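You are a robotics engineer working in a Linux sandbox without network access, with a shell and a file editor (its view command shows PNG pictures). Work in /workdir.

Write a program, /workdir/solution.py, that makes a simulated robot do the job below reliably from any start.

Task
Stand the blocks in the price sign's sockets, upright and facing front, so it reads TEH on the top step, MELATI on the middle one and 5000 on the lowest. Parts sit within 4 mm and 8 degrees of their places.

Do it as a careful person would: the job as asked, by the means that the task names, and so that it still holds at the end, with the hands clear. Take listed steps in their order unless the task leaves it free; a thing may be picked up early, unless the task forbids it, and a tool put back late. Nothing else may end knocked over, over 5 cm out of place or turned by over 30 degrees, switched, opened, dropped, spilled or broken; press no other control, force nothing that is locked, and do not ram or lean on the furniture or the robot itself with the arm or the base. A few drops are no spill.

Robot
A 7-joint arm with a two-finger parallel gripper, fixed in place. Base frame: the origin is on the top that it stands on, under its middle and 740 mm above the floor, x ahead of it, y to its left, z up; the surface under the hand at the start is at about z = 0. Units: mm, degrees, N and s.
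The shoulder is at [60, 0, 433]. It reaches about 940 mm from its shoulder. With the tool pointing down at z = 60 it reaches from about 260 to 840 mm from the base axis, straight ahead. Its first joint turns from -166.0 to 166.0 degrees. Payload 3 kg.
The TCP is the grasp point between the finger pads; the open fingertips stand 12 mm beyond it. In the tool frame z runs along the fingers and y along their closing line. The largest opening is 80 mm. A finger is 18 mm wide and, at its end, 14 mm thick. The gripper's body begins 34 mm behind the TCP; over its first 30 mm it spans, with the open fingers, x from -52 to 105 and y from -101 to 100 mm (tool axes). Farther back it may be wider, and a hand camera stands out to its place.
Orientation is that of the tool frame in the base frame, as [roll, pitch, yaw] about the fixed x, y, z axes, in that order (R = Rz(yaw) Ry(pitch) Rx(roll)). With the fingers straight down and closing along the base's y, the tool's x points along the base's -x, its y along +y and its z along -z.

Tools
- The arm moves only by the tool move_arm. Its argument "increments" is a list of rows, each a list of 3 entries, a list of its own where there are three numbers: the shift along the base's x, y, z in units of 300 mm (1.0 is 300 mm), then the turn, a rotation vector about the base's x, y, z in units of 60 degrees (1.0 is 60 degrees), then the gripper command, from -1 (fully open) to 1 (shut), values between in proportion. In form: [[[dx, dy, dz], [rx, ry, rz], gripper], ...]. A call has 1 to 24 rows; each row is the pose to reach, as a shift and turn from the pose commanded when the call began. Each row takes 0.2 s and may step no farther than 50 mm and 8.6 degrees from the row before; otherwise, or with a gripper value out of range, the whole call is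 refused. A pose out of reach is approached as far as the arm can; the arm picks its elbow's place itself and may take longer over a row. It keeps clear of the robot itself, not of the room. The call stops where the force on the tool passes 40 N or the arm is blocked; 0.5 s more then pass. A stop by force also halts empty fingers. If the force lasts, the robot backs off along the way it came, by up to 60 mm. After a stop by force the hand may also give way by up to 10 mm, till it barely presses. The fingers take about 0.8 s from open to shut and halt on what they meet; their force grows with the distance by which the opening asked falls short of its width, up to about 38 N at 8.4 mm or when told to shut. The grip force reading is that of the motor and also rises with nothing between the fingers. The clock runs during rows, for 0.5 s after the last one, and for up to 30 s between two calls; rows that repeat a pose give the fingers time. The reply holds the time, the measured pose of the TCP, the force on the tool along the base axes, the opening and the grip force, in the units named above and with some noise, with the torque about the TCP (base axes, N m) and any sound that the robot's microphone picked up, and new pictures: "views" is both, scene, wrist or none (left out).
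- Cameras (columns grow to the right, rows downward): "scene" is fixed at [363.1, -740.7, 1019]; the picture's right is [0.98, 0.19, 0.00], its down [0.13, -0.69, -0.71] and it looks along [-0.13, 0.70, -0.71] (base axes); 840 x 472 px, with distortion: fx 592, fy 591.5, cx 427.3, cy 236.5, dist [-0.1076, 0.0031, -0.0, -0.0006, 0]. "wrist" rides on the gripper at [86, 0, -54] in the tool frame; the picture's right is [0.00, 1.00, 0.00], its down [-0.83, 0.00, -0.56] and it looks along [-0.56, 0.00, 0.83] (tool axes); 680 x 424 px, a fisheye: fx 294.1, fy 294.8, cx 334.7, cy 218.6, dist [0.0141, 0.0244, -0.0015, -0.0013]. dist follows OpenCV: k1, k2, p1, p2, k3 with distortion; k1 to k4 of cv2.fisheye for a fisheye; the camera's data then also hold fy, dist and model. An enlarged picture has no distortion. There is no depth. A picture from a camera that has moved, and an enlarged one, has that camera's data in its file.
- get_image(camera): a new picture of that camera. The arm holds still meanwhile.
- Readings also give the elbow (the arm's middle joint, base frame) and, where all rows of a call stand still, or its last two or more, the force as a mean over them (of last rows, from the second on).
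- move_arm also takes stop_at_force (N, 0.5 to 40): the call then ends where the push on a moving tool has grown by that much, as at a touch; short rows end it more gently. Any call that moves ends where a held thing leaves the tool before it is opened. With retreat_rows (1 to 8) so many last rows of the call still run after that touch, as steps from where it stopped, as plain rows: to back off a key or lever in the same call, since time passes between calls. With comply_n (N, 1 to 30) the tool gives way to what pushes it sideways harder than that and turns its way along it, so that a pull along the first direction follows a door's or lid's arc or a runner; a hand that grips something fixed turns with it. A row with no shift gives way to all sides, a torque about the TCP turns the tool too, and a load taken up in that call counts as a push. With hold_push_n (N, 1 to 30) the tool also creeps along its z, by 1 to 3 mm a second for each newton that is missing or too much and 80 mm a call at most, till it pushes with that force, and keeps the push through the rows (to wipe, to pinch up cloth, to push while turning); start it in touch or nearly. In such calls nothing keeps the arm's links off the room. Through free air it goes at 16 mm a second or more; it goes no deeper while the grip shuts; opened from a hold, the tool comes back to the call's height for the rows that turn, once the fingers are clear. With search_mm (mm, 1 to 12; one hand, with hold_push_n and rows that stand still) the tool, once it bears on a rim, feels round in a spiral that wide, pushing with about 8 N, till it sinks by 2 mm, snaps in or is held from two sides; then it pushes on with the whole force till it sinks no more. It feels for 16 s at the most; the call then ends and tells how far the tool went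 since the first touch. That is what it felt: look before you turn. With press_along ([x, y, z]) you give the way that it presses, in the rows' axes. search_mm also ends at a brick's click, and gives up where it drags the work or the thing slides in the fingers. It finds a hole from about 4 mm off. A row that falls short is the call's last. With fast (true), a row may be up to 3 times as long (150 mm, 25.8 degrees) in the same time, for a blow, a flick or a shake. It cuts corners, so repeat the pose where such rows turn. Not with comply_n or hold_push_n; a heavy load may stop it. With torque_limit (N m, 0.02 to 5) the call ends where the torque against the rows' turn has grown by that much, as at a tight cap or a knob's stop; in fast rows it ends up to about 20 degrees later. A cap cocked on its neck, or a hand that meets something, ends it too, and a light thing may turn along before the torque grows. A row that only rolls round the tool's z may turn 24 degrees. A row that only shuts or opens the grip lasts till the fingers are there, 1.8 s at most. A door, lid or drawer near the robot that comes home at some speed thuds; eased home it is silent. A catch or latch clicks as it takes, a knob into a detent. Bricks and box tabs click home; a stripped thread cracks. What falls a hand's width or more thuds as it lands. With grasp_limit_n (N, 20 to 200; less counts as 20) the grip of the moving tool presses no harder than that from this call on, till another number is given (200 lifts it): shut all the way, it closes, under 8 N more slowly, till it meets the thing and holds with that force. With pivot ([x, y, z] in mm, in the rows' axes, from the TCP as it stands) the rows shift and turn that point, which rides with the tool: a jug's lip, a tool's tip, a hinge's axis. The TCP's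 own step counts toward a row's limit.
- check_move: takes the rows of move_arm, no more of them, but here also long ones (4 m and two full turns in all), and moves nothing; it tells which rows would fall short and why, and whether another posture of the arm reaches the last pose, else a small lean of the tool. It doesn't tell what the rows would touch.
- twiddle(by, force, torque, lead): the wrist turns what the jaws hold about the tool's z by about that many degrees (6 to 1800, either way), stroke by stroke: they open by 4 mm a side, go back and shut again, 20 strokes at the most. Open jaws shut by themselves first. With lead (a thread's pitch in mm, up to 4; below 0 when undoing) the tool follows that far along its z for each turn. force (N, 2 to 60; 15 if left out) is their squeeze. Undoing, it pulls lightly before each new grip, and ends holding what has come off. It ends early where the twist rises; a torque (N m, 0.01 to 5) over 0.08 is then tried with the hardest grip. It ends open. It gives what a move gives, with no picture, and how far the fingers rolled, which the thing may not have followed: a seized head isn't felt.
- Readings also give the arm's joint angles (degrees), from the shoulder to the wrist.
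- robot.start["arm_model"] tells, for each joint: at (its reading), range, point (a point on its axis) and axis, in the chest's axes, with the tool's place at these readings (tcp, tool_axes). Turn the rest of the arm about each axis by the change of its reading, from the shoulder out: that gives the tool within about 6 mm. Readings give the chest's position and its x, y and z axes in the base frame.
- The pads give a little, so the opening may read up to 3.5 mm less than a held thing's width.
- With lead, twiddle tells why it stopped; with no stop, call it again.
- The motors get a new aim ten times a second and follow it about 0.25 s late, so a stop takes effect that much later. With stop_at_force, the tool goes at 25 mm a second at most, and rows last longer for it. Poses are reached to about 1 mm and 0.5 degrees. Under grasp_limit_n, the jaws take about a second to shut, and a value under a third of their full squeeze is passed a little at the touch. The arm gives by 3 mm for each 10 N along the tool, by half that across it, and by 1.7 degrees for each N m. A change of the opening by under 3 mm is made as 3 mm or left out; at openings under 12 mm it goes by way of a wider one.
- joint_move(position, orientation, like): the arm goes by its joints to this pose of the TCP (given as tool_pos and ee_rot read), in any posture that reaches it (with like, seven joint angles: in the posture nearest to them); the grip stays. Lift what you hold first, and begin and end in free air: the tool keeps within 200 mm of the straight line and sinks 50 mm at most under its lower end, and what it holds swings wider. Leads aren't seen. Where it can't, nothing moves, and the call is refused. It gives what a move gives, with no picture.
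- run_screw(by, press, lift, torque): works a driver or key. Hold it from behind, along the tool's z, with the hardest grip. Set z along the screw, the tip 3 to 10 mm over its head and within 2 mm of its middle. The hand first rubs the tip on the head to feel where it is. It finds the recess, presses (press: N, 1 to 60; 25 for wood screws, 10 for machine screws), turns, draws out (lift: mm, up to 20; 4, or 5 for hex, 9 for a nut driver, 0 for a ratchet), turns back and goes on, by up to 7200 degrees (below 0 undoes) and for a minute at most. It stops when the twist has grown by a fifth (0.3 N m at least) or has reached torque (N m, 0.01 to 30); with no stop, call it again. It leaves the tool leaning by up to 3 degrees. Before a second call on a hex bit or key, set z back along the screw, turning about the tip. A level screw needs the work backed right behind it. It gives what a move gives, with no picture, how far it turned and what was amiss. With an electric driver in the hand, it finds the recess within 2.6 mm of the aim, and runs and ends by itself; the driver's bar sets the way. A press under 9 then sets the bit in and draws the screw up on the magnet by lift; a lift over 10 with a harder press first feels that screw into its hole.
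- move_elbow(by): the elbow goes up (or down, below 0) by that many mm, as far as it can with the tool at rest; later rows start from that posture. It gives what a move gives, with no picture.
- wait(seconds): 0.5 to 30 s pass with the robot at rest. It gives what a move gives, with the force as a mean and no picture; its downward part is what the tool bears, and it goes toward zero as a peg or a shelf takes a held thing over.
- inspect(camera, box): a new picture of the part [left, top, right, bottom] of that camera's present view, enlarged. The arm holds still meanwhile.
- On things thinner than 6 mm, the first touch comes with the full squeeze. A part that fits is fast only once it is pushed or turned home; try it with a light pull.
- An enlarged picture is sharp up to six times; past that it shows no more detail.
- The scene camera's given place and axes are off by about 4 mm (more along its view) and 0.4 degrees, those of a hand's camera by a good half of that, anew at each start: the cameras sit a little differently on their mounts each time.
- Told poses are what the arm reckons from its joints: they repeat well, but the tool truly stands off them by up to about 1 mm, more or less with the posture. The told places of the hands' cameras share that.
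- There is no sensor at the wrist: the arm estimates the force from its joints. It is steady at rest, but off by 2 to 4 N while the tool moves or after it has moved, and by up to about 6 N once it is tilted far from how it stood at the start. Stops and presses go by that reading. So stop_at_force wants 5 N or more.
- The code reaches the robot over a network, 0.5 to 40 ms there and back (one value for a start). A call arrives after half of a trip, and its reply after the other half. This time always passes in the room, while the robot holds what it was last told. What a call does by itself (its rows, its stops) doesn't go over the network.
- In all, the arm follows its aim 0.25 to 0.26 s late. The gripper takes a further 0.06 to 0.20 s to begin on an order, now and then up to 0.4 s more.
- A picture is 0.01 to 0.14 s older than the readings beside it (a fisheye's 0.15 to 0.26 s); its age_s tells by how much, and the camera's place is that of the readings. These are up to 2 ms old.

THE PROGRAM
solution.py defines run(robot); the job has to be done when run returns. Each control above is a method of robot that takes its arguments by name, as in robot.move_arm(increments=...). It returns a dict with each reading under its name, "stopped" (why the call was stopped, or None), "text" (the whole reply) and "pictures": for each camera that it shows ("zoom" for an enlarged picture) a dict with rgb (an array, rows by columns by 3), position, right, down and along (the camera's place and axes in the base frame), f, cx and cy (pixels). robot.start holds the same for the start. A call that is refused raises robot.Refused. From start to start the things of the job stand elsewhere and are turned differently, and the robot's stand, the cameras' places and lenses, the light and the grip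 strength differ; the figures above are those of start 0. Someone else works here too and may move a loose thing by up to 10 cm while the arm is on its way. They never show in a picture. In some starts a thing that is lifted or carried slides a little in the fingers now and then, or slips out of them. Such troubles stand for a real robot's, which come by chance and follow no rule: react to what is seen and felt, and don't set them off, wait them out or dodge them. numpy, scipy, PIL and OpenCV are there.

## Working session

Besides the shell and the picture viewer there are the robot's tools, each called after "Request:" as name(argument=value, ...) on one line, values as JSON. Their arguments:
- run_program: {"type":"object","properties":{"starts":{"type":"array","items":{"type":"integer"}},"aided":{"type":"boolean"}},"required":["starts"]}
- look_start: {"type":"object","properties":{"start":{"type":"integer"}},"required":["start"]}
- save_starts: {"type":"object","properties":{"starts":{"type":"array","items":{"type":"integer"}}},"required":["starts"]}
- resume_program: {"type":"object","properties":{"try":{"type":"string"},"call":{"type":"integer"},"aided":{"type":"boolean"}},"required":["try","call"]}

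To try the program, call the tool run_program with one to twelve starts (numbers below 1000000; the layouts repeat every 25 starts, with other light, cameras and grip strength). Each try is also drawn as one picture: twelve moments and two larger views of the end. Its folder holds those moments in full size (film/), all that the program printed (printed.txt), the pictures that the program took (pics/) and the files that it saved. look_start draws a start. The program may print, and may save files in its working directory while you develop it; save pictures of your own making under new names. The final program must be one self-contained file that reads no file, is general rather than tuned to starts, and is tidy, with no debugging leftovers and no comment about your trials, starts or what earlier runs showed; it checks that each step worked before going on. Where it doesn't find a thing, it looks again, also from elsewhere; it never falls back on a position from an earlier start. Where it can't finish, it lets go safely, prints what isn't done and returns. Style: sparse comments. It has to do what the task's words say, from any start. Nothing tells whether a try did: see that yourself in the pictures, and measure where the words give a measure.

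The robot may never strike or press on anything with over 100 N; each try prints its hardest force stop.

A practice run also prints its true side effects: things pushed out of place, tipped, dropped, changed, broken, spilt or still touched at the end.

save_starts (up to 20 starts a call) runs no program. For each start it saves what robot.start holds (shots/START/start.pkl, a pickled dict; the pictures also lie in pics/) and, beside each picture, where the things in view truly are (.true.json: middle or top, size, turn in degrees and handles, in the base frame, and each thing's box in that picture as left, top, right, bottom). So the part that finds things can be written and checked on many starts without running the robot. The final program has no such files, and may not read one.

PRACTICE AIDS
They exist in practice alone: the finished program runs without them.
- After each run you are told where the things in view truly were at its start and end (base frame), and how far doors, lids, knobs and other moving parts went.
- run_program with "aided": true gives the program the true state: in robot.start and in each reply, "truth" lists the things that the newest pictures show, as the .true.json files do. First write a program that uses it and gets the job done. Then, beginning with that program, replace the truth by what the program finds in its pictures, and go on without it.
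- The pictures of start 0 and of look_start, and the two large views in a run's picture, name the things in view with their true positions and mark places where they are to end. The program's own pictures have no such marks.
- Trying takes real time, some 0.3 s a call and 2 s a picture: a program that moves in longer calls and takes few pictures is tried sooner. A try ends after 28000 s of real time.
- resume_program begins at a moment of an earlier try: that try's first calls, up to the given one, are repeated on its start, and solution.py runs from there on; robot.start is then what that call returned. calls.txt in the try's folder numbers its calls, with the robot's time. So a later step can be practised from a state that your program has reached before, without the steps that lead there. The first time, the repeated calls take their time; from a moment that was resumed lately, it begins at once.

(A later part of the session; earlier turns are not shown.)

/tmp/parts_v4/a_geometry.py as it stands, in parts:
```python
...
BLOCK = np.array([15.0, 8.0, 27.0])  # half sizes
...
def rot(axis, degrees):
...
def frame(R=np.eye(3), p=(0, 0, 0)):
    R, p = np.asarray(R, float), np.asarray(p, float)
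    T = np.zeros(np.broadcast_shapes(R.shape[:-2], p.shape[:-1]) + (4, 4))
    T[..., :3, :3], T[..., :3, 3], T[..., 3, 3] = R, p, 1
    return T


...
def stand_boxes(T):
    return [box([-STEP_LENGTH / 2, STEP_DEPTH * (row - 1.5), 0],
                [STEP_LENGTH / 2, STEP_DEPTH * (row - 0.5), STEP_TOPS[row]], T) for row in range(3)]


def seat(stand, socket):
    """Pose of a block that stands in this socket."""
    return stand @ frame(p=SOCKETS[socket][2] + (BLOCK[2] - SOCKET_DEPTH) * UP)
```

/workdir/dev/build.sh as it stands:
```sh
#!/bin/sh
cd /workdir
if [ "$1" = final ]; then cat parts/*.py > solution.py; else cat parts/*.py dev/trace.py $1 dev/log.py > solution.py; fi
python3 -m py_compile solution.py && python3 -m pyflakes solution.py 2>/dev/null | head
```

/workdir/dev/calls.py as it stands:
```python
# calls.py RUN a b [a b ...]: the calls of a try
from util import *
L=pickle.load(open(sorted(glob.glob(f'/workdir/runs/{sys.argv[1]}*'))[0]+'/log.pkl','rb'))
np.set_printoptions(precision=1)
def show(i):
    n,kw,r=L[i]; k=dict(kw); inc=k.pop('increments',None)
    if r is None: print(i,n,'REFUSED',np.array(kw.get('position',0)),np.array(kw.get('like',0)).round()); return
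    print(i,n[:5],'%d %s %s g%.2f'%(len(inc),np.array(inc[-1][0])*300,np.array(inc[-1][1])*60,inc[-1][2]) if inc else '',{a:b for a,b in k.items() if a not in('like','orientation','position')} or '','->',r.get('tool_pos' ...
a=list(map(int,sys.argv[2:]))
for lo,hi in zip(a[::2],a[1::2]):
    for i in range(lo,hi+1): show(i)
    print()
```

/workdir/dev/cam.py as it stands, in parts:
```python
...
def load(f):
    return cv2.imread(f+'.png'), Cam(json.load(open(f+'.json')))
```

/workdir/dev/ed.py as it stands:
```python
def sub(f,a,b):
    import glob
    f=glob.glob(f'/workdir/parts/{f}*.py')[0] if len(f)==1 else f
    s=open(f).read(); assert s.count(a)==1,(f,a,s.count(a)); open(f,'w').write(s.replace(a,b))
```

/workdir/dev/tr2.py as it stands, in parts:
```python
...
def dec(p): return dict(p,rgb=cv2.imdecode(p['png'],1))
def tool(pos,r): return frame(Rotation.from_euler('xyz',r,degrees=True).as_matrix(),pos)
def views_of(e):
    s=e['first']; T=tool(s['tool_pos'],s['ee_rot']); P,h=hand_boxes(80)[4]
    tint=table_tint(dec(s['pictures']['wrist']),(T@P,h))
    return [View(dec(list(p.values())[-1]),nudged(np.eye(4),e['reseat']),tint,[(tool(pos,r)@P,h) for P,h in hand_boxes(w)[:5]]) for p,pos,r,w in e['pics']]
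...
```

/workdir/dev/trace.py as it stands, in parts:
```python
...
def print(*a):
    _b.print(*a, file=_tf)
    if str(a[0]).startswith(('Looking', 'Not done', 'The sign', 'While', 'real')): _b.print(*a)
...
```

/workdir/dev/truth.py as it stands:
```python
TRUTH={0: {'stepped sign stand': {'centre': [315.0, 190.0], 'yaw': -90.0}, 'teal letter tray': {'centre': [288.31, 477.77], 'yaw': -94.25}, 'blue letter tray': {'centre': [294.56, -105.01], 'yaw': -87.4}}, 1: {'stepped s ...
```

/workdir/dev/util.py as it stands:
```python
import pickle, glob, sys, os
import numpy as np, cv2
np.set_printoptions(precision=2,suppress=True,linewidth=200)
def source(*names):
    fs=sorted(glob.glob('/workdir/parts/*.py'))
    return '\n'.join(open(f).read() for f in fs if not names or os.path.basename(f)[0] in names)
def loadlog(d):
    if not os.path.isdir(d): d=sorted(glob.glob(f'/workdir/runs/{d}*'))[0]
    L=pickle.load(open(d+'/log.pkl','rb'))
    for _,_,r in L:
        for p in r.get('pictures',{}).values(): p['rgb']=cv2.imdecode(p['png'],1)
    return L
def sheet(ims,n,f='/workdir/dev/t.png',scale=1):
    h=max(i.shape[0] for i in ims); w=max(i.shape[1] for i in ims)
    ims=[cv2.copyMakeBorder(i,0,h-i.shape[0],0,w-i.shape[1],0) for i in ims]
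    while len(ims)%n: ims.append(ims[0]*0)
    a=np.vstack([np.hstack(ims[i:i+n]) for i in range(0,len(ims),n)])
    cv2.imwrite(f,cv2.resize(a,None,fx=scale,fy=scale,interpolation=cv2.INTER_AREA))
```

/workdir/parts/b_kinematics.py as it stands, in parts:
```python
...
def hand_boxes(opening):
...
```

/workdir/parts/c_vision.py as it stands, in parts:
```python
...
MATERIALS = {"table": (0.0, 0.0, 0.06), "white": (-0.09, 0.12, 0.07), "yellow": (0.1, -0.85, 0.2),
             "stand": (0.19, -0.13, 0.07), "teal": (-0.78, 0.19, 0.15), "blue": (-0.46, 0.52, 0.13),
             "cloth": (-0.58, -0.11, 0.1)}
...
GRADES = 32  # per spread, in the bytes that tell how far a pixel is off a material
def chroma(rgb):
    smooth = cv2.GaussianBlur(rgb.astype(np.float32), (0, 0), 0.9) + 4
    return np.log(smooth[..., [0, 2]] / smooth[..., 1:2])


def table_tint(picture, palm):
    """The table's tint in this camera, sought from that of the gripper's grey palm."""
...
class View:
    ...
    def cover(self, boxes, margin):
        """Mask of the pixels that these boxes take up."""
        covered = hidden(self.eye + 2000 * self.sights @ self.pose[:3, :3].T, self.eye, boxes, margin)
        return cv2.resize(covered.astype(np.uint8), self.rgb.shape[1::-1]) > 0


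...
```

```bash
cd /workdir/dev; python3 calls.py 029_start203 41 57; sed -n '/^\[4[0-9]\]/p' ../runs/029_start203/trace.txt | cut -c1-200; python3 - <<'E'
import pickle
L=pickle.load(open('/workdir/runs/029_start203/log.pkl','rb'))
print(L[46][2]['text'])
E
```

```text
41 move_ 1 [0. 0. 0.] [0. 0. 0.] g0.20  -> [217.7, 334.7, 202.8] F [-0.3, -0.5, 1.7] w 31.8 q [-34  67  85 154 -84  68  24]   
42 joint   -> [228.0, 384.8, 273.6] F [-0.5, 2.4, -1.8] w 31.8 q [ -7  32  74 128 -23  76  -7] like [ -7  34  75 128 -24  77  -6]  
43 joint   -> [350.5, 544.7, 203.1] F [-0.3, -0.3, 0.6] w 31.8 q [ 59  30   3 112  -2  37 -21] like [ 59  30   3 112  -2  37 -21]  
44 move_ 1 [0. 0. 0.] [0. 0. 0.] g0.20 {'views': 'wrist'} -> [350.3, 544.6, 203.0] F [-0.5, -0.5, 0.8] w 31.8 q [ 59  30   3 112  -2  37 -21]   
45 move_ 7 [  -1.1   -0.1 -151. ] [0.  0.  0.4] g0.20 {'stop_at_force': 9.0} -> [349.2, 544.4, 52.3] F [0.5, -0.9, 1.7] w 31.8 q [ 59  50   2 106  -5  25 -20]   
46 move_ 1 [0. 0. 0.] [0. 0. 0.] g1.00  -> [349.7, 544.4, 52.9] F [-0.4, 1.1, 0.5] w 16.1 q [ 59  50   2 106  -5  25 -20]  stopped in row 1: the force on the tool passed its limit at 40 N (the readings are from after the stop); the c 
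47 move_ 7 [ -0.    0.  150.1] [0. 0. 0.] g1.00  -> [349.3, 544.2, 203.2] F [-0.1, -1.0, 1.1] w 14.7 q [ 57  30   5 112  -4  38 -20]   
48 joint   -> [219.9, 295.8, 203.4] F [0.0, 1.0, 0.7] w 14.7 q [ 52  -4  11 168   3  16 -34] like [ 56  -4   6 167   2  17 -33]  
49 move_ 1 [0. 0. 0.] [0. 0. 0.] g1.00 {'views': 'wrist'} -> [220.0, 296.0, 203.3] F [-0.3, 1.3, 0.9] w 14.7 q [ 52  -4  11 168   3  16 -34]   
50 joint   -> [220.0, 294.6, 214.6] F [0.0, 0.2, 0.2] w 14.7 q [ 53  -7  10 168   6  18 -36] like [ 55  -7   8 168   5  18 -36]  
51 move_ 1 [0. 0. 0.] [0. 0. 0.] g1.00 {'views': 'wrist'} -> [220.0, 294.4, 215.3] F [-0.5, 0.8, 0.6] w 14.7 q [ 53  -8  10 168   6  18 -36]   
52 move_ 5 [  -0.    -0.2 -116.9] [-0.  -0.   0.1] g1.00 {'stop_at_force': 9.0} -> [220.3, 294.0, 98.3] F [-0.5, -0.9, 1.0] w 14.7 q [ 60  22   0 163  -7  -6 -27]   
53 move_ 1 [0. 0. 0.] [0. 0. 0.] g1.00 {'views': 'wrist'} -> [220.3, 294.0, 98.4] F [-0.3, -1.0, 1.1] w 14.7 q [ 60  22   0 163  -7  -6 -27]   
54 move_ 1 [ 0.3  0.4 -7. ] [0. 0. 0.] g1.00 {'stop_at_force': 9.0} -> [220.7, 295.0, 91.2] F [-1.3, -0.1, -0.1] w 14.7 q [ 60  24  -1 162  -7  -8 -27]   
55 move_ 5 [  0.    0.  -18.5] [-0.  0. -0.] g1.00 {'stop_at_force': 18.0} -> [220.4, 295.0, 74.4] F [0.3, 0.8, 5.0] w 14.7 q [ 61  28  -1 160  -7 -10 -27]   
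56 move_ 1 [0. 0. 0.] [0. 0. 0.] g0.40  -> [220.5, 294.9, 74.3] F [1.8, 0.1, -0.7] w 23.8 q [ 61  28  -1 160  -7 -10 -27]   
57 move_ 6 [  0.    0.  142.4] [0. 0. 0.] g0.40  -> [220.6, 294.8, 215.1] F [-1.0, -1.0, -0.8] w 23.8 q [ 49  -8  14 168   8  18 -38]   

[40]   stand [-0.1 -0.6 -0. ] ev [0.94, 0.9, 0.92]
[40]   refit 5 True [-0.1  1.2  0.   0.  -0.   0.3] ev [0.97, 0.91, 0.93]
[40] pick t=89 0 [350. 545.  31.] cost 44 y [ 0.  0. 21.] tilt 0 play 16 q [ 59.  30.   3. 112.  -2.  37. -21.] rest None
[44]   refit 0 True [-1.2 -0.1  0.   0.   0.   0.4] ev [0.98, 0.95, 0.95]
[49]   held False vs picked [-0.9 -0.3 11.7 -0.   1.1  0. ] ev [0.97, 1.0, 0.99]
[49]   stand [0.4 0.2 0. ] ev [0.92, 0.87, 0.92]
t: 105.6
tool_pos: [349.7, 544.4, 52.9]
ee_rot: [-180.0, 0.0, -95.0]
wrist_force: [-0.4, 1.1, 0.5]
mean force: [0.47, -1.31, 2.9]
wrist_torque: [-0.09, 0.0, -0.05]
grip_width: 16.1
grasp_force: 43.1
joint angles: [59.2, 49.6, 2.5, 105.8, -4.6, 24.6, -20.0]
elbow: [207.0, 255.1, 575.0]
joints allow a turn about the tool's z of: [170.0, -220.0]
chest position: [-0.1, 0.1, 432.9]
chest axes: [[1.0, 0.0, 0.0], [0.0, 1.0, 0.0], [0.0, 0.0, 1.0]]
stops so far: 1, the hardest at 40 N
stopped in row 1: the force on the tool passed its limit at 40 N (the readings are from after the stop); the commanded pose is now the measured one
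```

```bash
cd /workdir; python3 dev/sum.py 029_start209; cat dev/show.py; cat dev/trace.py; cat dev/util.py
```

```text
===== 029_start209 refused 10 looks 13 surveys 4
[45] let_go block off [0.4 0.3 4.6 0.  0.1 0.1] force [1.8, 0.0, 1.1] press True
[84] pick t=164 0 [260. -56.  31.] cost 114 x [ 0.   6.5 21. ] tilt 30 play 16 q [-20. -10.  -1. 169.   8.  50.   6.] rest [380. 360.  27.] y-45.0 up[0.0, 0.0, 1.0]
   after [162] pick t=326 A [291.  -7.  31.] cost 90 y [ 0.  0. 15.] tilt 10 play 16 q [-19.  12.  33. 153. 150. -27. -
Looking again: the stand is no longer where it was.
   after [289] pick t=550 H [425.  46.  32.] cost 28 y [ 0.  0. 15.] tilt 2 play 16 q [  4.   0.   3. 164.  -2.  13. -4
Looking again: the pictures of the stand don't agree.
The sign reads TEH MELATI 5000.
real 1133 s, cpu 100 s, 293 MB
least evidence refit/stand/held [0.83, 0.35, 0.44]
# show.py RUN n1 n2 ... : sheet of the pictures of these calls
from util import *
L=pickle.load(open(sorted(glob.glob(f'/workdir/runs/{sys.argv[1]}*'))[0]+'/log.pkl','rb')); ims=[]
for n in map(int,sys.argv[2:]):
    i=min((i for i in range(len(L)) if (L[i][2] or {}).get('pictures')),key=lambda i:abs(i-n))
    im=cv2.imdecode(list(L[i][2]['pictures'].values())[-1]['png'],1)[...,::-1].copy(); cv2.putText(im,str(i),(5,20),0,.6,(0,0,255),2); ims.append(im)
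sheet(ims,min(len(ims),2) if len(ims)<5 else 3,scale=1 if len(ims)<5 else .8)

# ---- development only: traces the job's steps
np.set_printoptions(precision=1, suppress=True, linewidth=200)
import builtins as _b
_tf = open('trace.txt', 'w', buffering=1)
def print(*a):
    _b.print(*a, file=_tf)
    if str(a[0]).startswith(('Looking', 'Not done', 'The sign', 'While', 'real')): _b.print(*a)
def _pose(T): return '%s y%.1f up%s' % (T[:3, 3].round(1), heading(T[:, 0]), T[:3, 2].round(2).tolist())
def _wrap(cls, name, before=None, after=None):
    f = getattr(cls, name)
    def g(s, *a, **k):
        if before: print('[%d] %s %s' % (LOG.n, name, before(s, *a, **k)))
        r = f(s, *a, **k)
        if after: print('[%d]   %s -> %s' % (LOG.n, name, after(s, r, *a, **k)))
        return r
    setattr(cls, name, g)
def _grasp(G): return 'xyz'[closing_axis(inv(G))] + ' %s' % G[:3, 3]
_wrap(Job, 'survey', lambda s: 't=%.0f' % s.arm.state['t'], lambda s, r: 'stand %s tight %s reseat %s trays %s clutter %s wall %s\n' % (_pose(s.scene.stand), s.tight, difference(s.arm.reseat, np.eye(4)).round(2).tolist(), [_pose(T) for T in s.scene.trays], [(T[:2, 3].round(), h[:2].round()) for T, h in s.scene.clutter[:1]], '%.0f y%.0f' % (point_gap(np.zeros(3), *s.scene.room[3]), heading(s.scene.room[3][0][:, 0]))) + '\n'.join('      %s %.2f %s k=%s' % (b.glyph, b.match, _pose(b.pose), s.scene.socket_of(b)) for b in s.scene.blocks))
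_wrap(Job, 'pick', lambda s, b, plan: 't=%.0f %s %s cost %.0f %s tilt %.0f play %d q %s rest %s' % (s.arm.state['t'], b.glyph, b.pose[:3, 3].round(), plan[0], _grasp(plan[1]), angle_between((b.pose @ plan[1])[:3, 2], -UP), plan[2], plan[3].round(), None if s.rest is None else _pose(s.rest)))
_wrap(Job, 'look_at', None, lambda s, r, t, f: '%s %s eye %s' % (r, t.round(), s.views[-1].eye.round()))
_f1 = Arm.track_held
def _th(s, view, others):
    r = _f1(s, view, others)
    print('[%d]   held %s vs picked %s ev %s' % (LOG.n, r, difference(s.in_hand, s.as_picked), evidence([view], BLOCK_SHAPE, s.pose @ s.in_hand, s.held.material, others, 1.4).round(2).tolist())); return r
Arm.track_held = _th
_f2 = Scene.check_stand
def _ts(s, view, others, whole):
    a = s.stand
    try: _f2(s, view, others, whole)
    finally: print('[%d]   stand %s ev %s' % (LOG.n, difference(s.stand, a)[[0, 1, 5]], evidence([view], STAND_SHAPE, s.stand, 'stand', others + [(b.pose, BLOCK) for b in s.blocks], 2).round(2).tolist()))
Scene.check_stand = _ts
MOST_TROUBLES = 7
_f3 = Scene.refit
def _rf(s, block, views, shape=BLOCK_SHAPE):
    a = block.pose; r = _f3(s, block, views, shape)
    if len(views) == 1 and views[0].lens is not None:
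        print('[%d]   refit %s %s %s ev %s' % (LOG.n, block.glyph, r, difference(block.pose, a), evidence(views, shape, block.pose, block.material, s.blinds(block), 1.4).round(2).tolist()))
    return r
Scene.refit = _rf
_wrap(Job, 'let_go', lambda s, T, press=False: 'block off %s force %s press %s' % (difference(s.arm.pose @ s.arm.in_hand, T), s.arm.state['wrist_force'], press))
_wrap(Arm, 'feel_for_hole', lambda s: 'z %.1f' % s.pose[2, 3], lambda s, r: 'z %.1f' % s.pose[2, 3])
import pickle, glob, sys, os
import numpy as np, cv2
np.set_printoptions(precision=2,suppress=True,linewidth=200)
def source(*names):
    fs=sorted(glob.glob('/workdir/parts/*.py'))
    return '\n'.join(open(f).read() for f in fs if not names or os.path.basename(f)[0] in names)
def loadlog(d):
    if not os.path.isdir(d): d=sorted(glob.glob(f'/workdir/runs/{d}*'))[0]
    L=pickle.load(open(d+'/log.pkl','rb'))
    for _,_,r in L:
        for p in r.get('pictures',{}).values(): p['rgb']=cv2.imdecode(p['png'],1)
    return L
def sheet(ims,n,f='/workdir/dev/t.png',scale=1):
    h=max(i.shape[0] for i in ims); w=max(i.shape[1] for i in ims)
    ims=[cv2.copyMakeBorder(i,0,h-i.shape[0],0,w-i.shape[1],0) for i in ims]
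    while len(ims)%n: ims.append(ims[0]*0)
    a=np.vstack([np.hstack(ims[i:i+n]) for i in range(0,len(ims),n)])
    cv2.imwrite(f,cv2.resize(a,None,fx=scale,fy=scale,interpolation=cv2.INTER_AREA))
```

```bash
cd /workdir; dev/build.sh; wc -l solution.py; du -sh runs; df -h /workdir /tmp | cat
```

```text
1641 solution.py
1.8G	runs
Filesystem      Size  Used Avail Use% Mounted on
/dev/vda        252G  4.3G   77G   6% /
/dev/vda        252G  4.3G   77G   6% /
```

```bash
cd /workdir; grep -n "stand \[\|look_at\|survey\|Looking" runs/029_start209/trace.txt | cut -c1-170 | sed -n 1,200p | awk '/ev \[0\.[0-6]|, 0\.[0-6][0-9]*,|look_at|survey|Looking/' | cut -c1-150; cat dev/st4.py; cat dev/tr1.py
```

```text
1:[0] survey t=0
2:[9]   look_at -> True [573. 116.  65.] eye [636.   9. 327.]
3:[11]   look_at -> True [573. 116.  65.] eye [734. 224. 282.]
4:[14]   look_at -> True [712. 344.  35.] eye [819. 159. 314.]
5:[24]   look_at -> True [343.  -9.  35.] eye [239.  95. 227.]
6:[28]   look_at -> True [752. 321.  31.] eye [641. 513. 221.]
7:[32]   survey -> stand [570.9 115.7   0. ] y126.1 up[0.0, 0.0, 1.0] tight [] reseat [0.01, -0.68, -2.0, 0.03, -0.06, -0.28] trays ['[709.2 344.   -0
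26:[43]   stand [0. 0. 0.] ev [0.45, 0.8, 0.23]
86:[157]   stand [0. 0. 0.] ev [0.54, 0.65, 0.51]
96:[176]   stand [0. 0. 0.] ev [0.35, 0.65, 0.46]
97:Looking again: the stand is no longer where it was.
98:[176] survey t=352
99:[185]   look_at -> True [572. 115.  65.] eye [634.   7. 328.]
100:[187]   look_at -> True [572. 115.  65.] eye [734. 222. 283.]
104:[197]   look_at -> True [ 329. -103.   31.] eye [200.  42. 248.]
107:[208]   look_at -> True [648. 269.  31.] eye [537. 461. 221.]
108:[209]   survey -> stand [570.9 115.6   0. ] y126.1 up[-0.0, 0.0, 1.0] tight [] reseat [0.1, -0.7, -2.06, 0.05, -0.06, -0.25] trays ['[711.2 341.7 
122:[212]   stand [-0.3 -0.3 -0.2] ev [0.56, 0.7, 0.61]
124:[214]   stand [0. 0. 0.] ev [0.54, 0.57, 0.7]
126:[219]   stand [-0.  -0.2 -0. ] ev [0.54, 0.65, 0.59]
131:[228]   stand [ 0.3 -0.   0. ] ev [0.56, 0.76, 0.64]
133:[230]   stand [0. 0. 0.] ev [0.66, 0.68, 0.73]
135:[235]   stand [-0.2 -0.2  0. ] ev [0.62, 0.73, 0.67]
176:[305] survey t=581
177:[315]   look_at -> True [571. 116.  65.] eye [634.   7. 329.]
178:[317]   look_at -> True [571. 116.  65.] eye [734. 223. 282.]
179:Looking again: the pictures of the stand don't agree.
180:[317] survey t=600
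181:[328]   look_at -> True [572. 115.  65.] eye [509. 224. 328.]
182:[330]   look_at -> True [572. 115.  65.] eye [734. 223. 282.]
183:[331]   survey -> stand [570.6 115.6   0. ] y126.0 up[0.0, 0.0, 1.0] tight [] reseat [0.1, -0.47, -1.82, 0.07, -0.04, -0.18] trays ['[711.7 343.4 
from tr2 import *
import time
D=pickle.load(open('/tmp/tr.pkl','rb')); rows={}; runs=sorted({r for r,a in D})[int(sys.argv[1])::2]
for (run,a),e in D.items():
    if run not in runs: continue
    k=next(j for j,p in enumerate(e['pics']) if 'zoom' in p[0]); F=views_of(dict(e,pics=e['pics'][:k],reseat=np.zeros(6))); t=TRUTH[int(run.split('start')[1])%25]['stepped sign stand']
    sh=STAND_SHAPE; T0=settle(F,sh,[frame(rot(2,t['yaw']),[*t['centre'],0])],'stand'); t0=time.process_time()
    T=calibrate(F,T0); dt=time.process_time()-t0
    rows.setdefault(run,[]).append([*(T[:2,3]-t['centre']),min(evidence([v],sh,T,'stand',[],2)[:2].min() for v in F[-2:]),*difference(F[0].reseat,np.eye(4))[:3],*e['reseat'][:3],dt])
for run,A in rows.items():
    A=np.array(A); print(run[9:],len(A),'err %.1f ev %.2f'%(np.abs(A[:,:2]).max(),A[:,2].min()),A[:,3:6].mean(0).round(1),'spread %.1f old %.1f'%(np.ptp(A[:,3:6],axis=0).max(),np.ptp(A[:,6:9],axis=0).max()),'%.1fs'%A[:,9].mean())
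# harvests the first survey's fisheye pictures of each recorded try
from util import *
import re
out={}
for d in sorted(glob.glob('/workdir/runs/0[12]*')):
    if int(d.split('/')[-1][:3])<19 or not os.path.exists(d+'/log.pkl') or not os.path.exists(d+'/trace.txt') or d.endswith('023_start112'): continue
    L=pickle.load(open(d+'/log.pkl','rb')); T=open(d+'/trace.txt').read()
    starts=[int(x) for x in re.findall(r'\[(\d+)\] survey t=',T)]
    for m in re.finditer(r'\[(\d+)\]   survey -> stand.*reseat \[(.*?)\] trays (.*?) clutter',T):
        b=int(m.group(1)); a=max(s for s in starts if s<b)
        pics=[]
        for n,k,r in L[a+1:b+1]:
            if r and 'tool_pos' in r: st=r
            if r and r.get('pictures'): pics.append((r['pictures'],st['tool_pos'],st['ee_rot'],st['grip_width']))
        out[d.split('/')[-1],a]=dict(first=L[0][2],pics=pics,reseat=np.array(eval(m.group(2))),trays=m.group(3))
pickle.dump(out,open('/tmp/tr.pkl','wb')); print(len(out))
```

```bash
cd /workdir/dev; python3 show.py 029_start209 176 315 317 328; cat tr2.py | head -30; ls -la /tmp/tr.pkl
```

```text
from util import *
from truth import TRUTH
exec(source('a','b','c','d'))
def dec(p): return dict(p,rgb=cv2.imdecode(p['png'],1))
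def tool(pos,r): return frame(Rotation.from_euler('xyz',r,degrees=True).as_matrix(),pos)
def views_of(e):
    s=e['first']; T=tool(s['tool_pos'],s['ee_rot']); P,h=hand_boxes(80)[4]
    tint=table_tint(dec(s['pictures']['wrist']),(T@P,h))
    return [View(dec(list(p.values())[-1]),nudged(np.eye(4),e['reseat']),tint,[(tool(pos,r)@P,h) for P,h in hand_boxes(w)[:5]]) for p,pos,r,w in e['pics']]
def err(T,t):
    return [*(T[:2,3]-t['centre']).round(), round((heading(T[:,0])-t['yaw']+90)%180-90)]
if __name__=='__main__':
  D=pickle.load(open('/tmp/tr.pkl','rb')); out=[]
  for i,((run,a),e) in enumerate(D.items()):
    if i%int(sys.argv[2])!=int(sys.argv[1]): continue
    V=views_of(e); F=[v for v in V if v.lens is not None]; t=TRUTH[int(run.split('start')[1])%25]
    sc=Scene(F[:3]); res=[]
    for vs in (F[:5],F):
        sc.add_trays(vs); res+=[max(np.hypot(*err(T,t[k+' letter tray'])[:2])+2*abs(err(T,t[k+' letter tray'])[2]) for T,k in zip(sc.trays,('teal','blue'))) if len(sc.trays)==2 else 999]
    out.append('%s/%d:%d,%d'%(run[9:],a,*res))
  print(' '.join(out))
-rw-r--r-- 1 agent agent 444812718 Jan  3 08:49 /tmp/tr.pkl
```

View /workdir/dev/t.png

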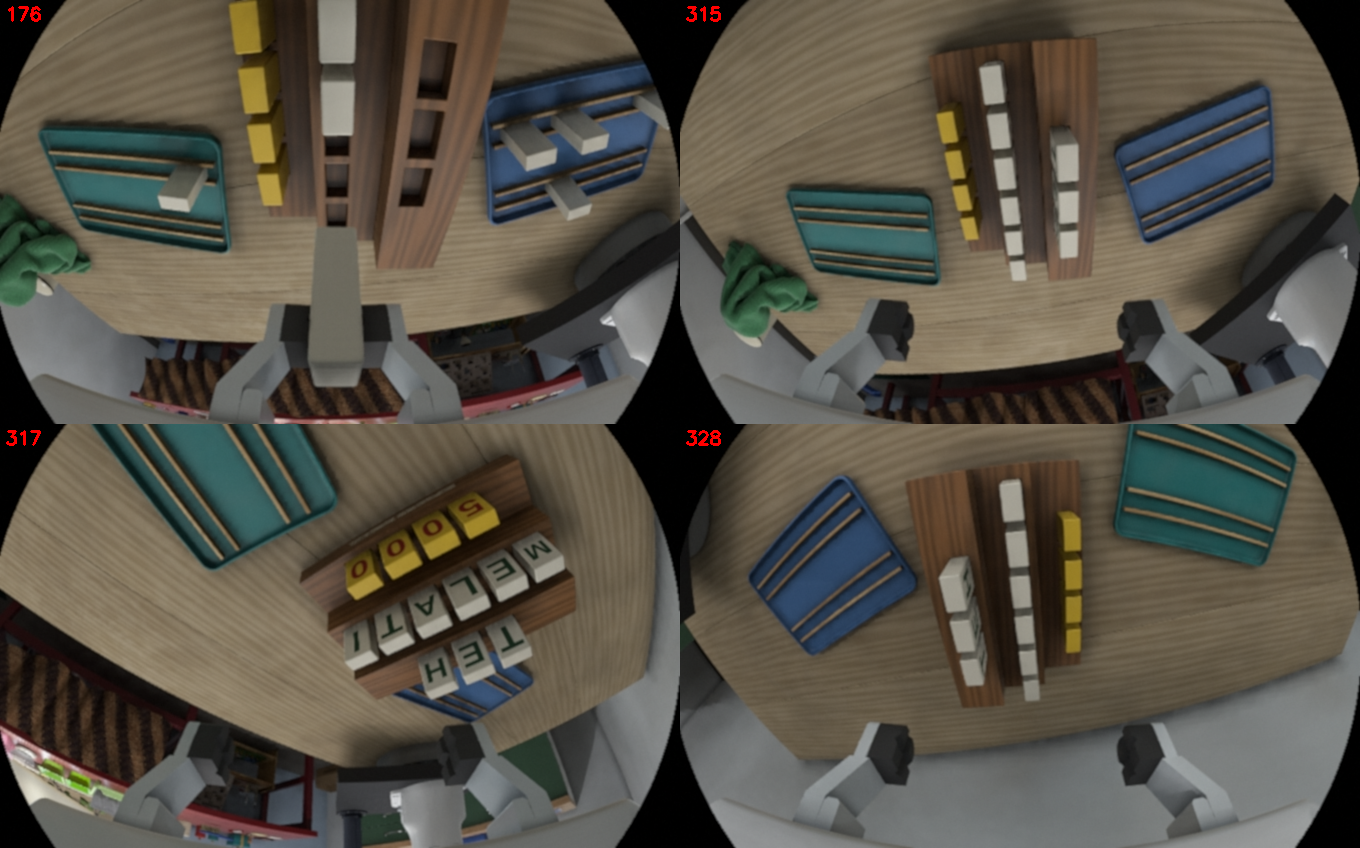

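```bash
cd /workdir/dev; cat > st6.py <<'E'
from tr2 import *
import matplotlib; matplotlib.use('Agg')
E
python3 -c "import matplotlib" 2>&1; cat > st6.py <<'E'
from tr2 import *
D=pickle.load(open('/tmp/tr.pkl','rb')); H={k:np.zeros((200,200)) for k in ('stand','table','white','s209')}
def add(k,c): H[k]+=np.histogram2d(c[:,1],c[:,0],bins=200,range=[[-.5,.5],[-.5,.5]])[0]
for (run,a),e in D.items():
    k=next(j for j,p in enumerate(e['pics']) if 'zoom' in p[0]); F=views_of(dict(e,pics=e['pics'][k-2:k])); t=TRUTH[int(run.split('start')[1])%25]['stepped sign stand']
    T=frame(rot(2,t['yaw']),[*t['centre'],0]); s=e['first']; P,h=hand_boxes(80)[4]; tint=table_tint(dec(s['pictures']['wrist']),(tool(s['tool_pos'],s['ee_rot'])@P,h))
    for v in F:
        c=chroma(v.rgb)-tint; bl=[(seat(T,k),BLOCK) for k in range(13)]
        m=v.cover(stand_boxes(T),-3)&~v.cover(bl,4)&v.valid
        add('stand',c[m])
        if '209' in run: add('s209',c[m])
        m=v.cover(stand_boxes(T),25)&~v.cover(stand_boxes(T)+bl,4)&v.valid; add('table',c[m])
        if a>250: add('white',c[v.cover(bl[4:],-3)&~v.cover(bl[:4],3)&v.valid&(v.shade>np.median(v.shade))])
ims=[]
for k,h in H.items():
    im=cv2.applyColorMap(np.uint8(255*np.clip(np.log10(h/h.max()+1e-9)/3+1,0,1)),cv2.COLORMAP_JET); im=cv2.resize(im,(500,500),interpolation=0)
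    for n,(a,b,s) in MATERIALS.items(): cv2.circle(im,(int(250+500*a),int(250+500*b)),int(500*s),(255,255,255),1)
    cv2.putText(im,k,(5,20),0,.6,(255,255,255),2); ims.append(im)
sheet(ims,2)
E
python3 st6.py
```

```text
Traceback (most recent call last):
  File "<string>", line 1, in <module>
    import matplotlib
ModuleNotFoundError: No module named 'matplotlib'
```

View /workdir/dev/t.png

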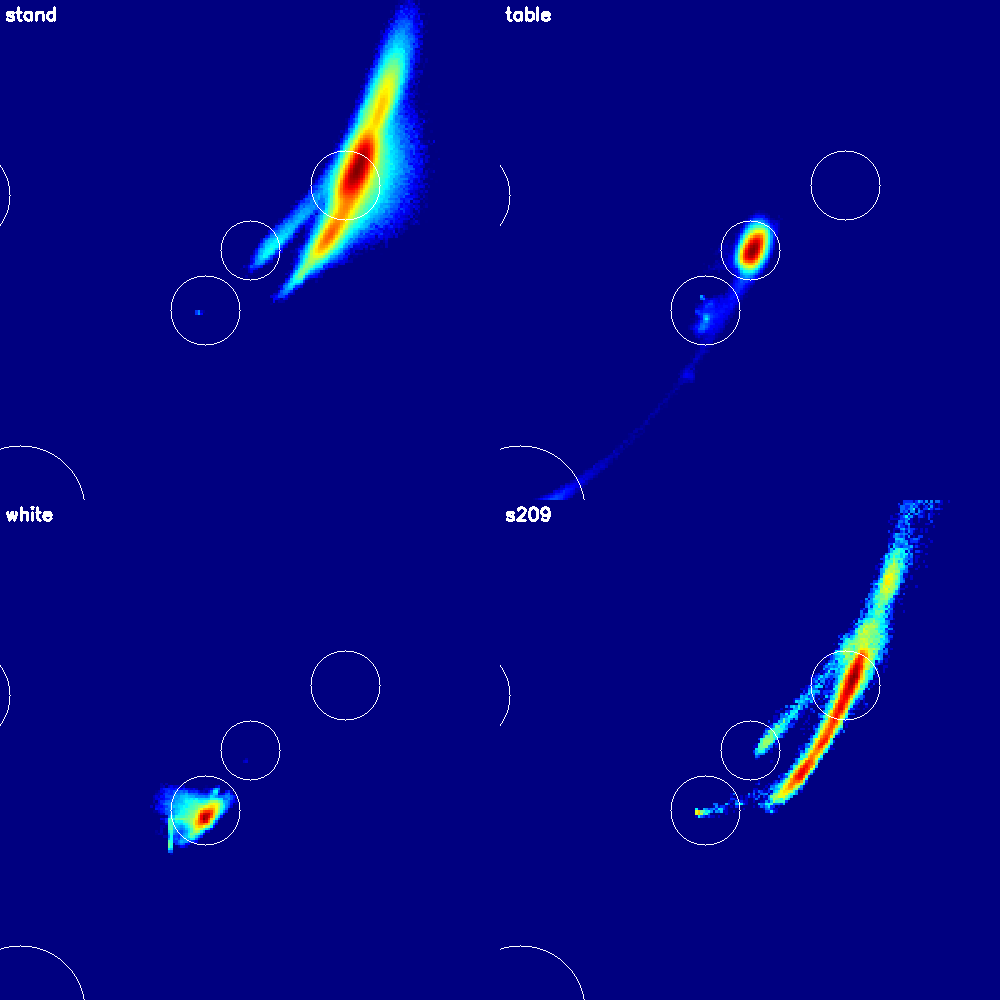

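```bash
cd /workdir/dev; for f in st1.py st2.py st3.py st5.py harvest2.py rf3.py ed.py; do echo "#### $f"; cat $f; done; ls -la /tmp/*.pkl; ls ../runs
```

```text
#### st1.py
# saves the inputs of every check_stand
from replay import *
for run in sys.argv[1:]:
    R=Replay(run); G={'print':lambda *a:None}; exec(R.code(),G); out=[]
    job=G['Job'](R); f=G['Scene'].check_stand
    def cs(s,view,others,whole):
        a=job.arm; p=dict(a.state['pictures']['wrist']); p.pop('rgb')
        out.append(dict(run=run,n=R.i,pic=p,reseat=a.reseat,tint=a.tint,boxes=others,whole=whole,stand=s.stand,trays=s.trays,blocks=[b.pose for b in s.blocks]))
        return f(s,view,others,whole)
    G['Scene'].check_stand=cs
    try: job.work()
    except (Done,AssertionError) as e: print('ended',repr(e))
    print(run,R.i,len(R.L),len(out)); pickle.dump(out,open(f'st_{run}.pkl','wb'))
#### st2.py
from util import *
exec(source('a','b','c','d'))
def sv(e):
    p=dict(e['pic']); p['rgb']=cv2.imdecode(p['png'],1); return View(p,e['reseat'],e['tint'],e['boxes'][4:5]), e['boxes']+[(T,BLOCK) for T in e['blocks']]
if __name__=='__main__':
  ims=[]
  for f in sys.argv[1:]:
    E=[e for e in pickle.load(open(f,'rb')) if e['whole']]
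    ev=lambda e,v,o: evidence([v],STAND_SHAPE,e['stand'],'stand',o,2)
    e=min(E,key=lambda e:ev(e,*sv(e))[:2].min()); v,o=sv(e); print(e['run'],e['n'],ev(e,v,o))
    im=v.rgb[...,::-1].copy(); P,a,f,g=STAND_SHAPE.outline(e['stand'],v.eye)
    m=np.dstack([(255*np.exp(((v.best/GRADES)**2-(np.maximum(v.offness['stand'],v.best)/GRADES)**2)/4)).astype(np.uint8)]*3).copy()
    for u,k in zip(v.project(P[(f>0)&~hidden(P,v.eye,o)]),f[(f>0)&~hidden(P,v.eye,o)]): cv2.circle(im,tuple(np.rint(u).astype(int).tolist()),1,(0,0,255) if k==1 else (0,255,0),-1)
    ims+=[im,m]
  sheet(ims,2)
#### st3.py
from st2 import *
rows=[]; rng=np.random.default_rng(0)
shapes=[STAND_SHAPE,Shape(STAIRS, STEP_LENGTH, 8, 0, stand_boxes(np.eye(4)),.3)]
for f in sys.argv[2:]:
  for e in pickle.load(open(f,'rb')):
    if not e['whole']: continue
    v,o=sv(e); r=[]; moves=[np.zeros(3)]+[rot(2,a)@[d,0,0] for d in (8,15,40) for a in (rng.choice([0,180]),rng.uniform(0,360))]
    for sh in shapes:
        out=[]
        for m in moves:
            T=fit([v],sh,e['stand']@frame(p=m),'stand',o,[3,3,0,0,0,1.5])
            if not out: T0=T
            out.append((evidence([v],sh,T,'stand',o,2)[:2].min(),distance(T,T0),distance(T,e['stand'])))
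        r.append(out)
    rows.append(r)
A=np.array(rows); print(len(A))
for s in (0,1):
    print('true',np.percentile(A[:,s,0,0],[0,2,5,10,50]),'shift',np.percentile(A[:,s,0,2],[50,90,100]))
    w=A[:,s,1:].reshape(-1,3); w=w[w[:,1]>2]; print('  wrong',len(w),np.percentile(w[:,0],[50,90,95,99,100]))
#### st5.py
from tr2 import *
D=pickle.load(open('/tmp/tr.pkl','rb')); e=[e for (run,a),e in D.items() if run.endswith(sys.argv[1]) and a==int(sys.argv[2])][0]
k=next(j for j,p in enumerate(e['pics']) if 'zoom' in p[0]); F=views_of(dict(e,pics=e['pics'][:k],reseat=np.zeros(6))); sh=STAND_SHAPE
sc=Scene(F[:-2],[]); T=settle(F,sh,[sc.stand],'stand'); print(sc.stand[:2,3],T[:2,3])
T=fit(F,sh,T,'stand',[],[20,20,0,0,0,10],(8,6,4,3,2,2,2),np.array([2.5,2.5,2.5,.25,.25,.25])); print(T[:2,3]); ims=[]
for v in F[:2]+F[-2:]:
    print(evidence([v],sh,T,'stand',[],2)); k=2
    im=cv2.resize(v.rgb[...,::-1],None,fx=k,fy=k,interpolation=cv2.INTER_CUBIC); P,a,o,w=edge_offsets(v,sh,T,'stand',[],6)
    for u,u2,ww in zip(v.project(P),v.project(P+a*o[:,None]),w):
        cv2.circle(im,tuple(np.rint((u+.5)*k-.5).astype(int).tolist()),1,(0,0,255),-1)
        if ww>.1*w.max(): cv2.circle(im,tuple(np.rint((u2+.5)*k-.5).astype(int).tolist()),1,(0,255,0),-1)
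    c=np.clip(v.project(T[None,:3,3]+45*UP)[0].astype(int),[150,135],[530,289]); ims.append(im[(c[1]-135)*k:(c[1]+135)*k,(c[0]-150)*k:(c[0]+150)*k])
sheet(ims,2)
#### harvest2.py
# saves the inputs of every single-picture refit
from replay import *
for run in sys.argv[1:]:
    R=Replay(run); G={'print':lambda *a:None}; exec(R.code(),G); out=[]
    job=G['Job'](R); f=G['Scene'].refit
    def rf(s,block,views,*sh):
        a=job.arm; before=block.pose; r=f(s,block,views,*sh)
        if len(views)==1 and views[0].lens is not None:
            p=dict(a.state['pictures']['wrist']); p.pop('rgb')
            out.append(dict(run=run,n=R.i,pic=p,reseat=a.reseat,tint=a.tint,boxes=a.boxes(),before=before,after=block.pose,ok=r,material=block.material,stand=s.stand,trays=s.trays,others=[b.pose for b in s.blocks if b is not block]))
        return r
    G['Scene'].refit=rf
    try: job.work()
    except (Done,AssertionError) as e: print('ended',repr(e))
    print(run,R.i,len(R.L),len(out)); pickle.dump(out,open(f'rf_{run}.pkl','wb'))
#### rf3.py
from util import *
exec(source('a','b','c','d'))
e=[e for e in pickle.load(open(sys.argv[1],'rb')) if e['n']==int(sys.argv[2])][0]
p=dict(e['pic']); p['rgb']=cv2.imdecode(p['png'],1); v=View(p,e['reseat'],e['tint'],e['boxes'])
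sc=Scene.__new__(Scene); sc.stand=e['stand']; sc.trays=e['trays']; sc.blocks=[Block(T,'white') for T in e['others']]
SURE_OF_BLOCK=0; b=Block(e['before'],e['material']); sc.refit(b,[v],CLOSE_BLOCK); print(difference(b.pose,e['before']))
c=v.project(e['before'][None,:3,3])[0].astype(int); ims=[]; k=5
for T in (e['before'],b.pose):
    print(evidence([v],CLOSE_BLOCK,T,b.material,sc.blinds(b),1.4),evidence([v],CLOSE_BLOCK,T,b.material,sc.blinds(b),.9))
    im=cv2.resize(v.rgb[...,::-1],None,fx=k,fy=k); P,a,f,g=CLOSE_BLOCK.outline(T,v.eye)
    for u in v.project(P[(f>0)&~hidden(P,v.eye,sc.blinds(b))]): cv2.circle(im,tuple(np.rint((u+.5)*k-.5).astype(int).tolist()),2,(0,0,255),-1)
    ims.append(im[(c[1]-60)*k:(c[1]+60)*k,(c[0]-50)*k:(c[0]+50)*k])
m=cv2.resize(255-np.minimum(v.offness[b.material].astype(int)*2,255).astype(np.uint8),None,fx=k,fy=k); ims.append(np.dstack([m]*3)[(c[1]-60)*k:(c[1]+60)*k,(c[0]-50)*k:(c[0]+50)*k])
sheet(ims,3,scale=.7)
#### ed.py
def sub(f,a,b):
    import glob
    f=glob.glob(f'/workdir/parts/{f}*.py')[0] if len(f)==1 else f
    s=open(f).read(); assert s.count(a)==1,(f,a,s.count(a)); open(f,'w').write(s.replace(a,b))
-rw-r--r-- 1 agent agent 126705107 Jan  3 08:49 /tmp/log219.pkl
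-rw-r--r-- 1 agent agent      2690 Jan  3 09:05 /tmp/nr.pkl
-rw-r--r-- 1 agent agent 444812718 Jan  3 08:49 /tmp/tr.pkl
002_start1
004_start0
005_start24
006_start0
007_start0
008_start0
009_start0
010_start0
011_start0
012_start0
013_start0
015_start33
016_start27
016_start31
016_start34
016_start42
016_start46
017_start23
018_start2
019_start52
020_start57
020_start59
020_start71
020_start73
021_start107
021_start114
021_start120
021_start124
022_start100
022_start101
022_start103
022_start104
022_start105
022_start106
023_start108
023_start110
023_start111
023_start112
023_start113
023_start128
027_start1014
027_start1015
027_start1016
027_start1017
027_start1032
027_start112
028_start1012
028_start1018
028_start1019
028_start1022
028_start1045
028_start1051
029_start203
029_start209
029_start213
029_start219
029_start221
029_start223
```

```bash
cd /workdir/dev; ls -la st_*.pkl rf_*.pkl 2>/dev/null | awk '{print $5,$9}'; cat replay.py; cat rf2.py; rm -rf /tmp/parts_v5; cp -r ../parts /tmp/parts_v5; cp -r ../parts /workdir/dev/parts_v5
```

```text
11877535 rf_019_start52.pkl
12462383 rf_020_start59.pkl
13673881 rf_020_start71.pkl
17765368 rf_021_start107.pkl
10558211 rf_021_start114.pkl
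15999414 rf_021_start120.pkl
13365898 rf_021_start124.pkl
12320435 rf_023_start110.pkl
10748154 rf_023_start128.pkl
12435470 rf_027_start1014.pkl
12786201 rf_027_start1015.pkl
12541977 rf_027_start1016.pkl
11594533 rf_027_start1017.pkl
16448106 st_027_start1015.pkl
17383364 st_027_start1016.pkl
17517235 st_027_start112.pkl
17793238 st_028_start1012.pkl
16671102 st_028_start1018.pkl
17064901 st_028_start1045.pkl
# replays a recorded try through the code that made it (or other code), so that inner states can be looked at
from util import *
import time
class Done(BaseException): pass
class Replay:
    class Refused(Exception): pass
    def __init__(s,run,upto=10**9):
        s.dir=sorted(glob.glob(f'/workdir/runs/{run}*'))[0]
        s.L=pickle.load(open(s.dir+'/log.pkl','rb')); s.i=0; s.upto=upto; s.start=s.dec(s.L[0][2]); s.n=0
    def dec(s,r):
        r=dict(r)
        if 'pictures' in r: r['pictures']={k:dict(p,rgb=cv2.imdecode(p['png'],1)) for k,p in r['pictures'].items()}
        return r
    def __getattr__(s,name):
        def call(**kw):
            s.n+=1
            if s.i+1>=len(s.L) or s.n>s.upto: raise Done()
            n,k,r=s.L[s.i+1]
            if r is None: s.i+=1; raise s.Refused('recorded')
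            if name=='joint_move' and (n!=name or np.abs(np.subtract(k['like'],kw['like'])).max()>1): raise s.Refused('mismatch')
            assert n==name,(s.i,n,name)
            s.i+=1; return s.dec(r)
        return call
    def code(s):
        return open(s.dir+'/solution.py').read().split('# ---- development only')[0]
from util import *
exec(source('a','b','c','d'))
n=0
for f in sys.argv[1:]:
  for e in pickle.load(open(f,'rb')):
    p=dict(e['pic']); p['rgb']=cv2.imdecode(p['png'],1); v=View(p,e['reseat'],e['tint'],e['boxes']); n+=1
    sc=Scene.__new__(Scene); sc.stand=e['stand']; sc.trays=e['trays']; sc.blocks=[Block(T,'white') for T in e['others']]
    b=Block(e['before'],e['material']); ok=sc.refit(b,[v],CLOSE_BLOCK)
    d=difference(b.pose,e['before'])
    if ok!=e['ok'] or not ok or abs(d[2])>2.5 or np.abs(d).max()>4.5: print(e['run'],e['n'],e['ok'],ok,'z %.1f'%b.pose[2,3],d,difference(e['after'],e['before']))
print(n)
```

```bash
cd /workdir/dev; (python3 st1.py 029_start209 > /tmp/a.txt 2>&1 &); python3 st1.py 029_start213; sleep 20; cat /tmp/a.txt; sed -i 's/for f in sys.argv\[2:\]:/for f in sys.argv[1:]:/; s/^for s in (0,1):/for s in (0,):/; s/^shapes=.*/shapes=[CLOSE_STAND]/' st3.py; (python3 st3.py st_027*.pkl st_028_start1012.pkl > /tmp/a.txt &) ; python3 st3.py st_029*.pkl st_028_start1018.pkl st_028_start1045.pkl; sleep 8; cat /tmp/a.txt
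```

```text
029_start213 316 317 39
029_start209 331 332 40
105
true [0.4  0.56 0.65 0.77 0.9 ] shift [0.37 1.13 2.55]
  wrong 630 [0.23 0.38 0.41 0.48 0.56]
113
true [0.72 0.78 0.8  0.81 0.89] shift [0.35 0.78 1.48]
  wrong 678 [0.25 0.41 0.45 0.51 0.6 ]
```

```bash
cd /workdir/dev; (python3 st4.py 0 > /tmp/st4_old0.txt &) ; python3 st4.py 1 > /tmp/st4_old1.txt; sleep 30; cat /tmp/st4_old0.txt /tmp/st4_old1.txt | sort -n | cut -c1-70
```

```text
100 2 err 0.6 ev 0.62 [1.7 2.  2.8] spread 0.4 old 0.3 0.4s
104 2 err 0.9 ev 0.59 [0.5 2.3 2.5] spread 0.4 old 0.4 0.6s
106 2 err 0.5 ev 0.71 [ 0.3  1.5 -1.4] spread 0.2 old 0.2 0.4s
110 2 err 1.0 ev 0.71 [-1.8  2.7 -1. ] spread 0.7 old 0.7 0.6s
111 3 err 1.0 ev 0.70 [-0.5  1.2  0.1] spread 0.5 old 0.4 0.5s
112 2 err 1.6 ev 0.68 [-1.7  2.3 -1.7] spread 0.3 old 0.3 0.6s
114 2 err 0.2 ev 0.70 [ 0.8  1.1 -1. ] spread 0.5 old 0.5 0.5s
128 3 err 0.7 ev 0.72 [ 0.6  0.6 -0.6] spread 0.4 old 0.3 0.5s
203 2 err 0.7 ev 0.73 [-0.1  1.  -0.5] spread 0.3 old 0.3 0.5s
209 3 err 0.4 ev 0.40 [ 0.  -0.6 -2. ] spread 0.3 old 0.2 0.6s
213 4 err 0.5 ev 0.70 [ 0.2  1.  -2.6] spread 0.3 old 0.4 0.4s
219 12 err 0.9 ev 0.73 [1.  2.6 2.4] spread 0.9 old 3.4 0.5s
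221 3 err 1.6 ev 0.55 [1.2 1.8 1.2] spread 0.4 old 0.4 0.5s
223 2 err 0.2 ev 0.62 [ 2.1  0.  -0.1] spread 0.1 old 0.1 0.6s
1012 2 err 0.9 ev 0.65 [1.6 0.5 1.1] spread 0.4 old 0.5 0.5s
1014 3 err 1.0 ev 0.65 [ 1.   1.5 -3.1] spread 0.3 old 0.2 0.5s
1015 2 err 1.3 ev 0.69 [ 0.4 -1.4  2.1] spread 0.4 old 0.4 0.5s
1016 2 err 0.4 ev 0.72 [-1.  -0.4  0.1] spread 0.5 old 0.5 0.5s
1017 2 err 1.3 ev 0.63 [-1.9  1.9 -3.2] spread 0.6 old 0.7 0.5s
1018 3 err 0.2 ev 0.70 [-0.2  0.8  0.5] spread 0.6 old 0.5 0.5s
1019 5 err 1.0 ev 0.65 [-1.3  1.2  1.1] spread 0.3 old 0.4 0.5s
1022 6 err 0.5 ev 0.71 [ 0.1  0.3 -2.2] spread 0.6 old 0.6 0.6s
1032 2 err 1.1 ev 0.61 [ 1.  -2.2  0.3] spread 0.3 old 0.3 0.4s
1045 3 err 1.4 ev 0.70 [-0.4 -1.2 -2.6] spread 0.8 old 0.9 0.5s
1051 3 err 0.6 ev 0.70 [ 1.   0.4 -0.9] spread 0.2 old 0.2 0.5s
```

```bash
cd /workdir/dev; python3 - <<'E'
from ed import sub
sub('c','''"stand": (0.19, -0.13, 0.07), "teal"''','''"stand": (0.205, -0.16, 0.04), "teal"''')
sub('c','''WOOD_FROM_GREY = np.array([0.12, -0.22])
''','''SHEEN = np.array([-0.1, 0.21], np.float32)  # the stand's varnish shifts its tint by up to this, either way
WOOD_FROM_GREY = np.array([0.12, -0.22])
''')
sub('c','''def table_tint(picture, palm):''','''def grade(tints, material):
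    *centre, spread = MATERIALS[material]
    off = tints - np.float32(centre)
    if material == "stand":
        off -= np.clip(off @ SHEEN / (SHEEN @ SHEEN), -1, 1)[..., None] * SHEEN
    return cv2.convertScaleAbs(np.hypot(off[..., 0], off[..., 1]), alpha=GRADES / spread)


def table_tint(picture, palm):''')
sub('c','''        self.offness = {name: cv2.convertScaleAbs(np.hypot(tints[..., 0] - a, tints[..., 1] - b), alpha=GRADES / spread)
                        for name, (a, b, spread) in MATERIALS.items()}
''','''        self.offness = {material: grade(tints, material) for material in MATERIALS}
''')
E
(python3 st3.py st_027*.pkl st_028_start1012.pkl > /tmp/a.txt &) ; python3 st3.py st_029*.pkl st_028_start1018.pkl st_028_start1045.pkl; sleep 8; cat /tmp/a.txt; (python3 st4.py 0 > /tmp/st4_new0.txt &) ; python3 st4.py 1 > /tmp/st4_new1.txt; sleep 30; cat /tmp/st4_new0.txt /tmp/st4_new1.txt | sort -n | cut -c1-70
```

```text
105
true [0.33 0.81 0.84 0.86 0.91] shift [0.42 1.05 2.61]
  wrong 630 [0.25 0.39 0.42 0.51 0.95]
113
true [0.79 0.81 0.81 0.84 0.88] shift [0.38 0.81 1.57]
  wrong 678 [0.25 0.42 0.46 0.53 0.67]
100 2 err 0.7 ev 0.71 [1.7 2.1 2.9] spread 0.3 old 0.3 0.5s
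104 2 err 0.7 ev 0.70 [0.6 2.3 2.5] spread 0.5 old 0.4 0.5s
106 2 err 0.5 ev 0.71 [-0.   1.5 -1.2] spread 0.4 old 0.2 0.5s
110 2 err 1.3 ev 0.74 [-1.7  2.5 -0.8] spread 0.6 old 0.7 0.5s
111 3 err 0.6 ev 0.71 [-0.1  1.4  0.2] spread 0.3 old 0.4 0.5s
112 2 err 1.3 ev 0.70 [-1.6  2.3 -1.2] spread 0.1 old 0.3 0.6s
114 2 err 0.4 ev 0.69 [ 0.5  1.2 -0.6] spread 0.4 old 0.5 0.5s
128 3 err 0.5 ev 0.72 [0.7 0.8 0. ] spread 0.3 old 0.3 0.4s
203 2 err 0.7 ev 0.72 [-0.1  0.9 -0. ] spread 0.5 old 0.3 0.4s
209 3 err 0.5 ev 0.61 [ 0.2 -0.6 -1.4] spread 0.2 old 0.2 0.5s
213 4 err 0.5 ev 0.73 [ 0.3  1.1 -2.4] spread 0.5 old 0.4 0.4s
219 12 err 0.8 ev 0.75 [1.2 2.6 3. ] spread 0.7 old 3.4 0.5s
221 3 err 1.3 ev 0.71 [1.4 1.9 1.3] spread 0.3 old 0.4 0.4s
223 2 err 0.4 ev 0.70 [ 1.9 -0.   0. ] spread 0.2 old 0.1 0.5s
1012 2 err 0.6 ev 0.69 [1.8 0.5 1.6] spread 0.2 old 0.5 0.5s
1014 3 err 0.9 ev 0.68 [ 0.9  1.3 -2.9] spread 0.3 old 0.2 0.5s
1015 2 err 1.2 ev 0.70 [ 0.5 -1.4  2.5] spread 0.4 old 0.4 0.5s
1016 2 err 0.6 ev 0.73 [-1.  -0.2  0.5] spread 0.5 old 0.5 0.5s
1017 2 err 1.2 ev 0.71 [-1.9  2.  -2.6] spread 0.4 old 0.7 0.4s
1018 3 err 0.4 ev 0.70 [-0.2  0.8  0.8] spread 0.6 old 0.5 0.4s
1019 5 err 0.8 ev 0.73 [-1.2  1.3  1.6] spread 0.3 old 0.4 0.5s
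1022 6 err 0.7 ev 0.72 [ 0.4  0.5 -2.1] spread 0.7 old 0.6 0.5s
1032 2 err 1.0 ev 0.73 [ 1.2 -2.1  0.4] spread 0.4 old 0.3 0.4s
1045 3 err 1.1 ev 0.70 [-0.5 -1.4 -2.3] spread 0.7 old 0.9 0.5s
1051 3 err 0.4 ev 0.71 [ 1.   0.6 -0.5] spread 0.2 old 0.2 0.4s
```

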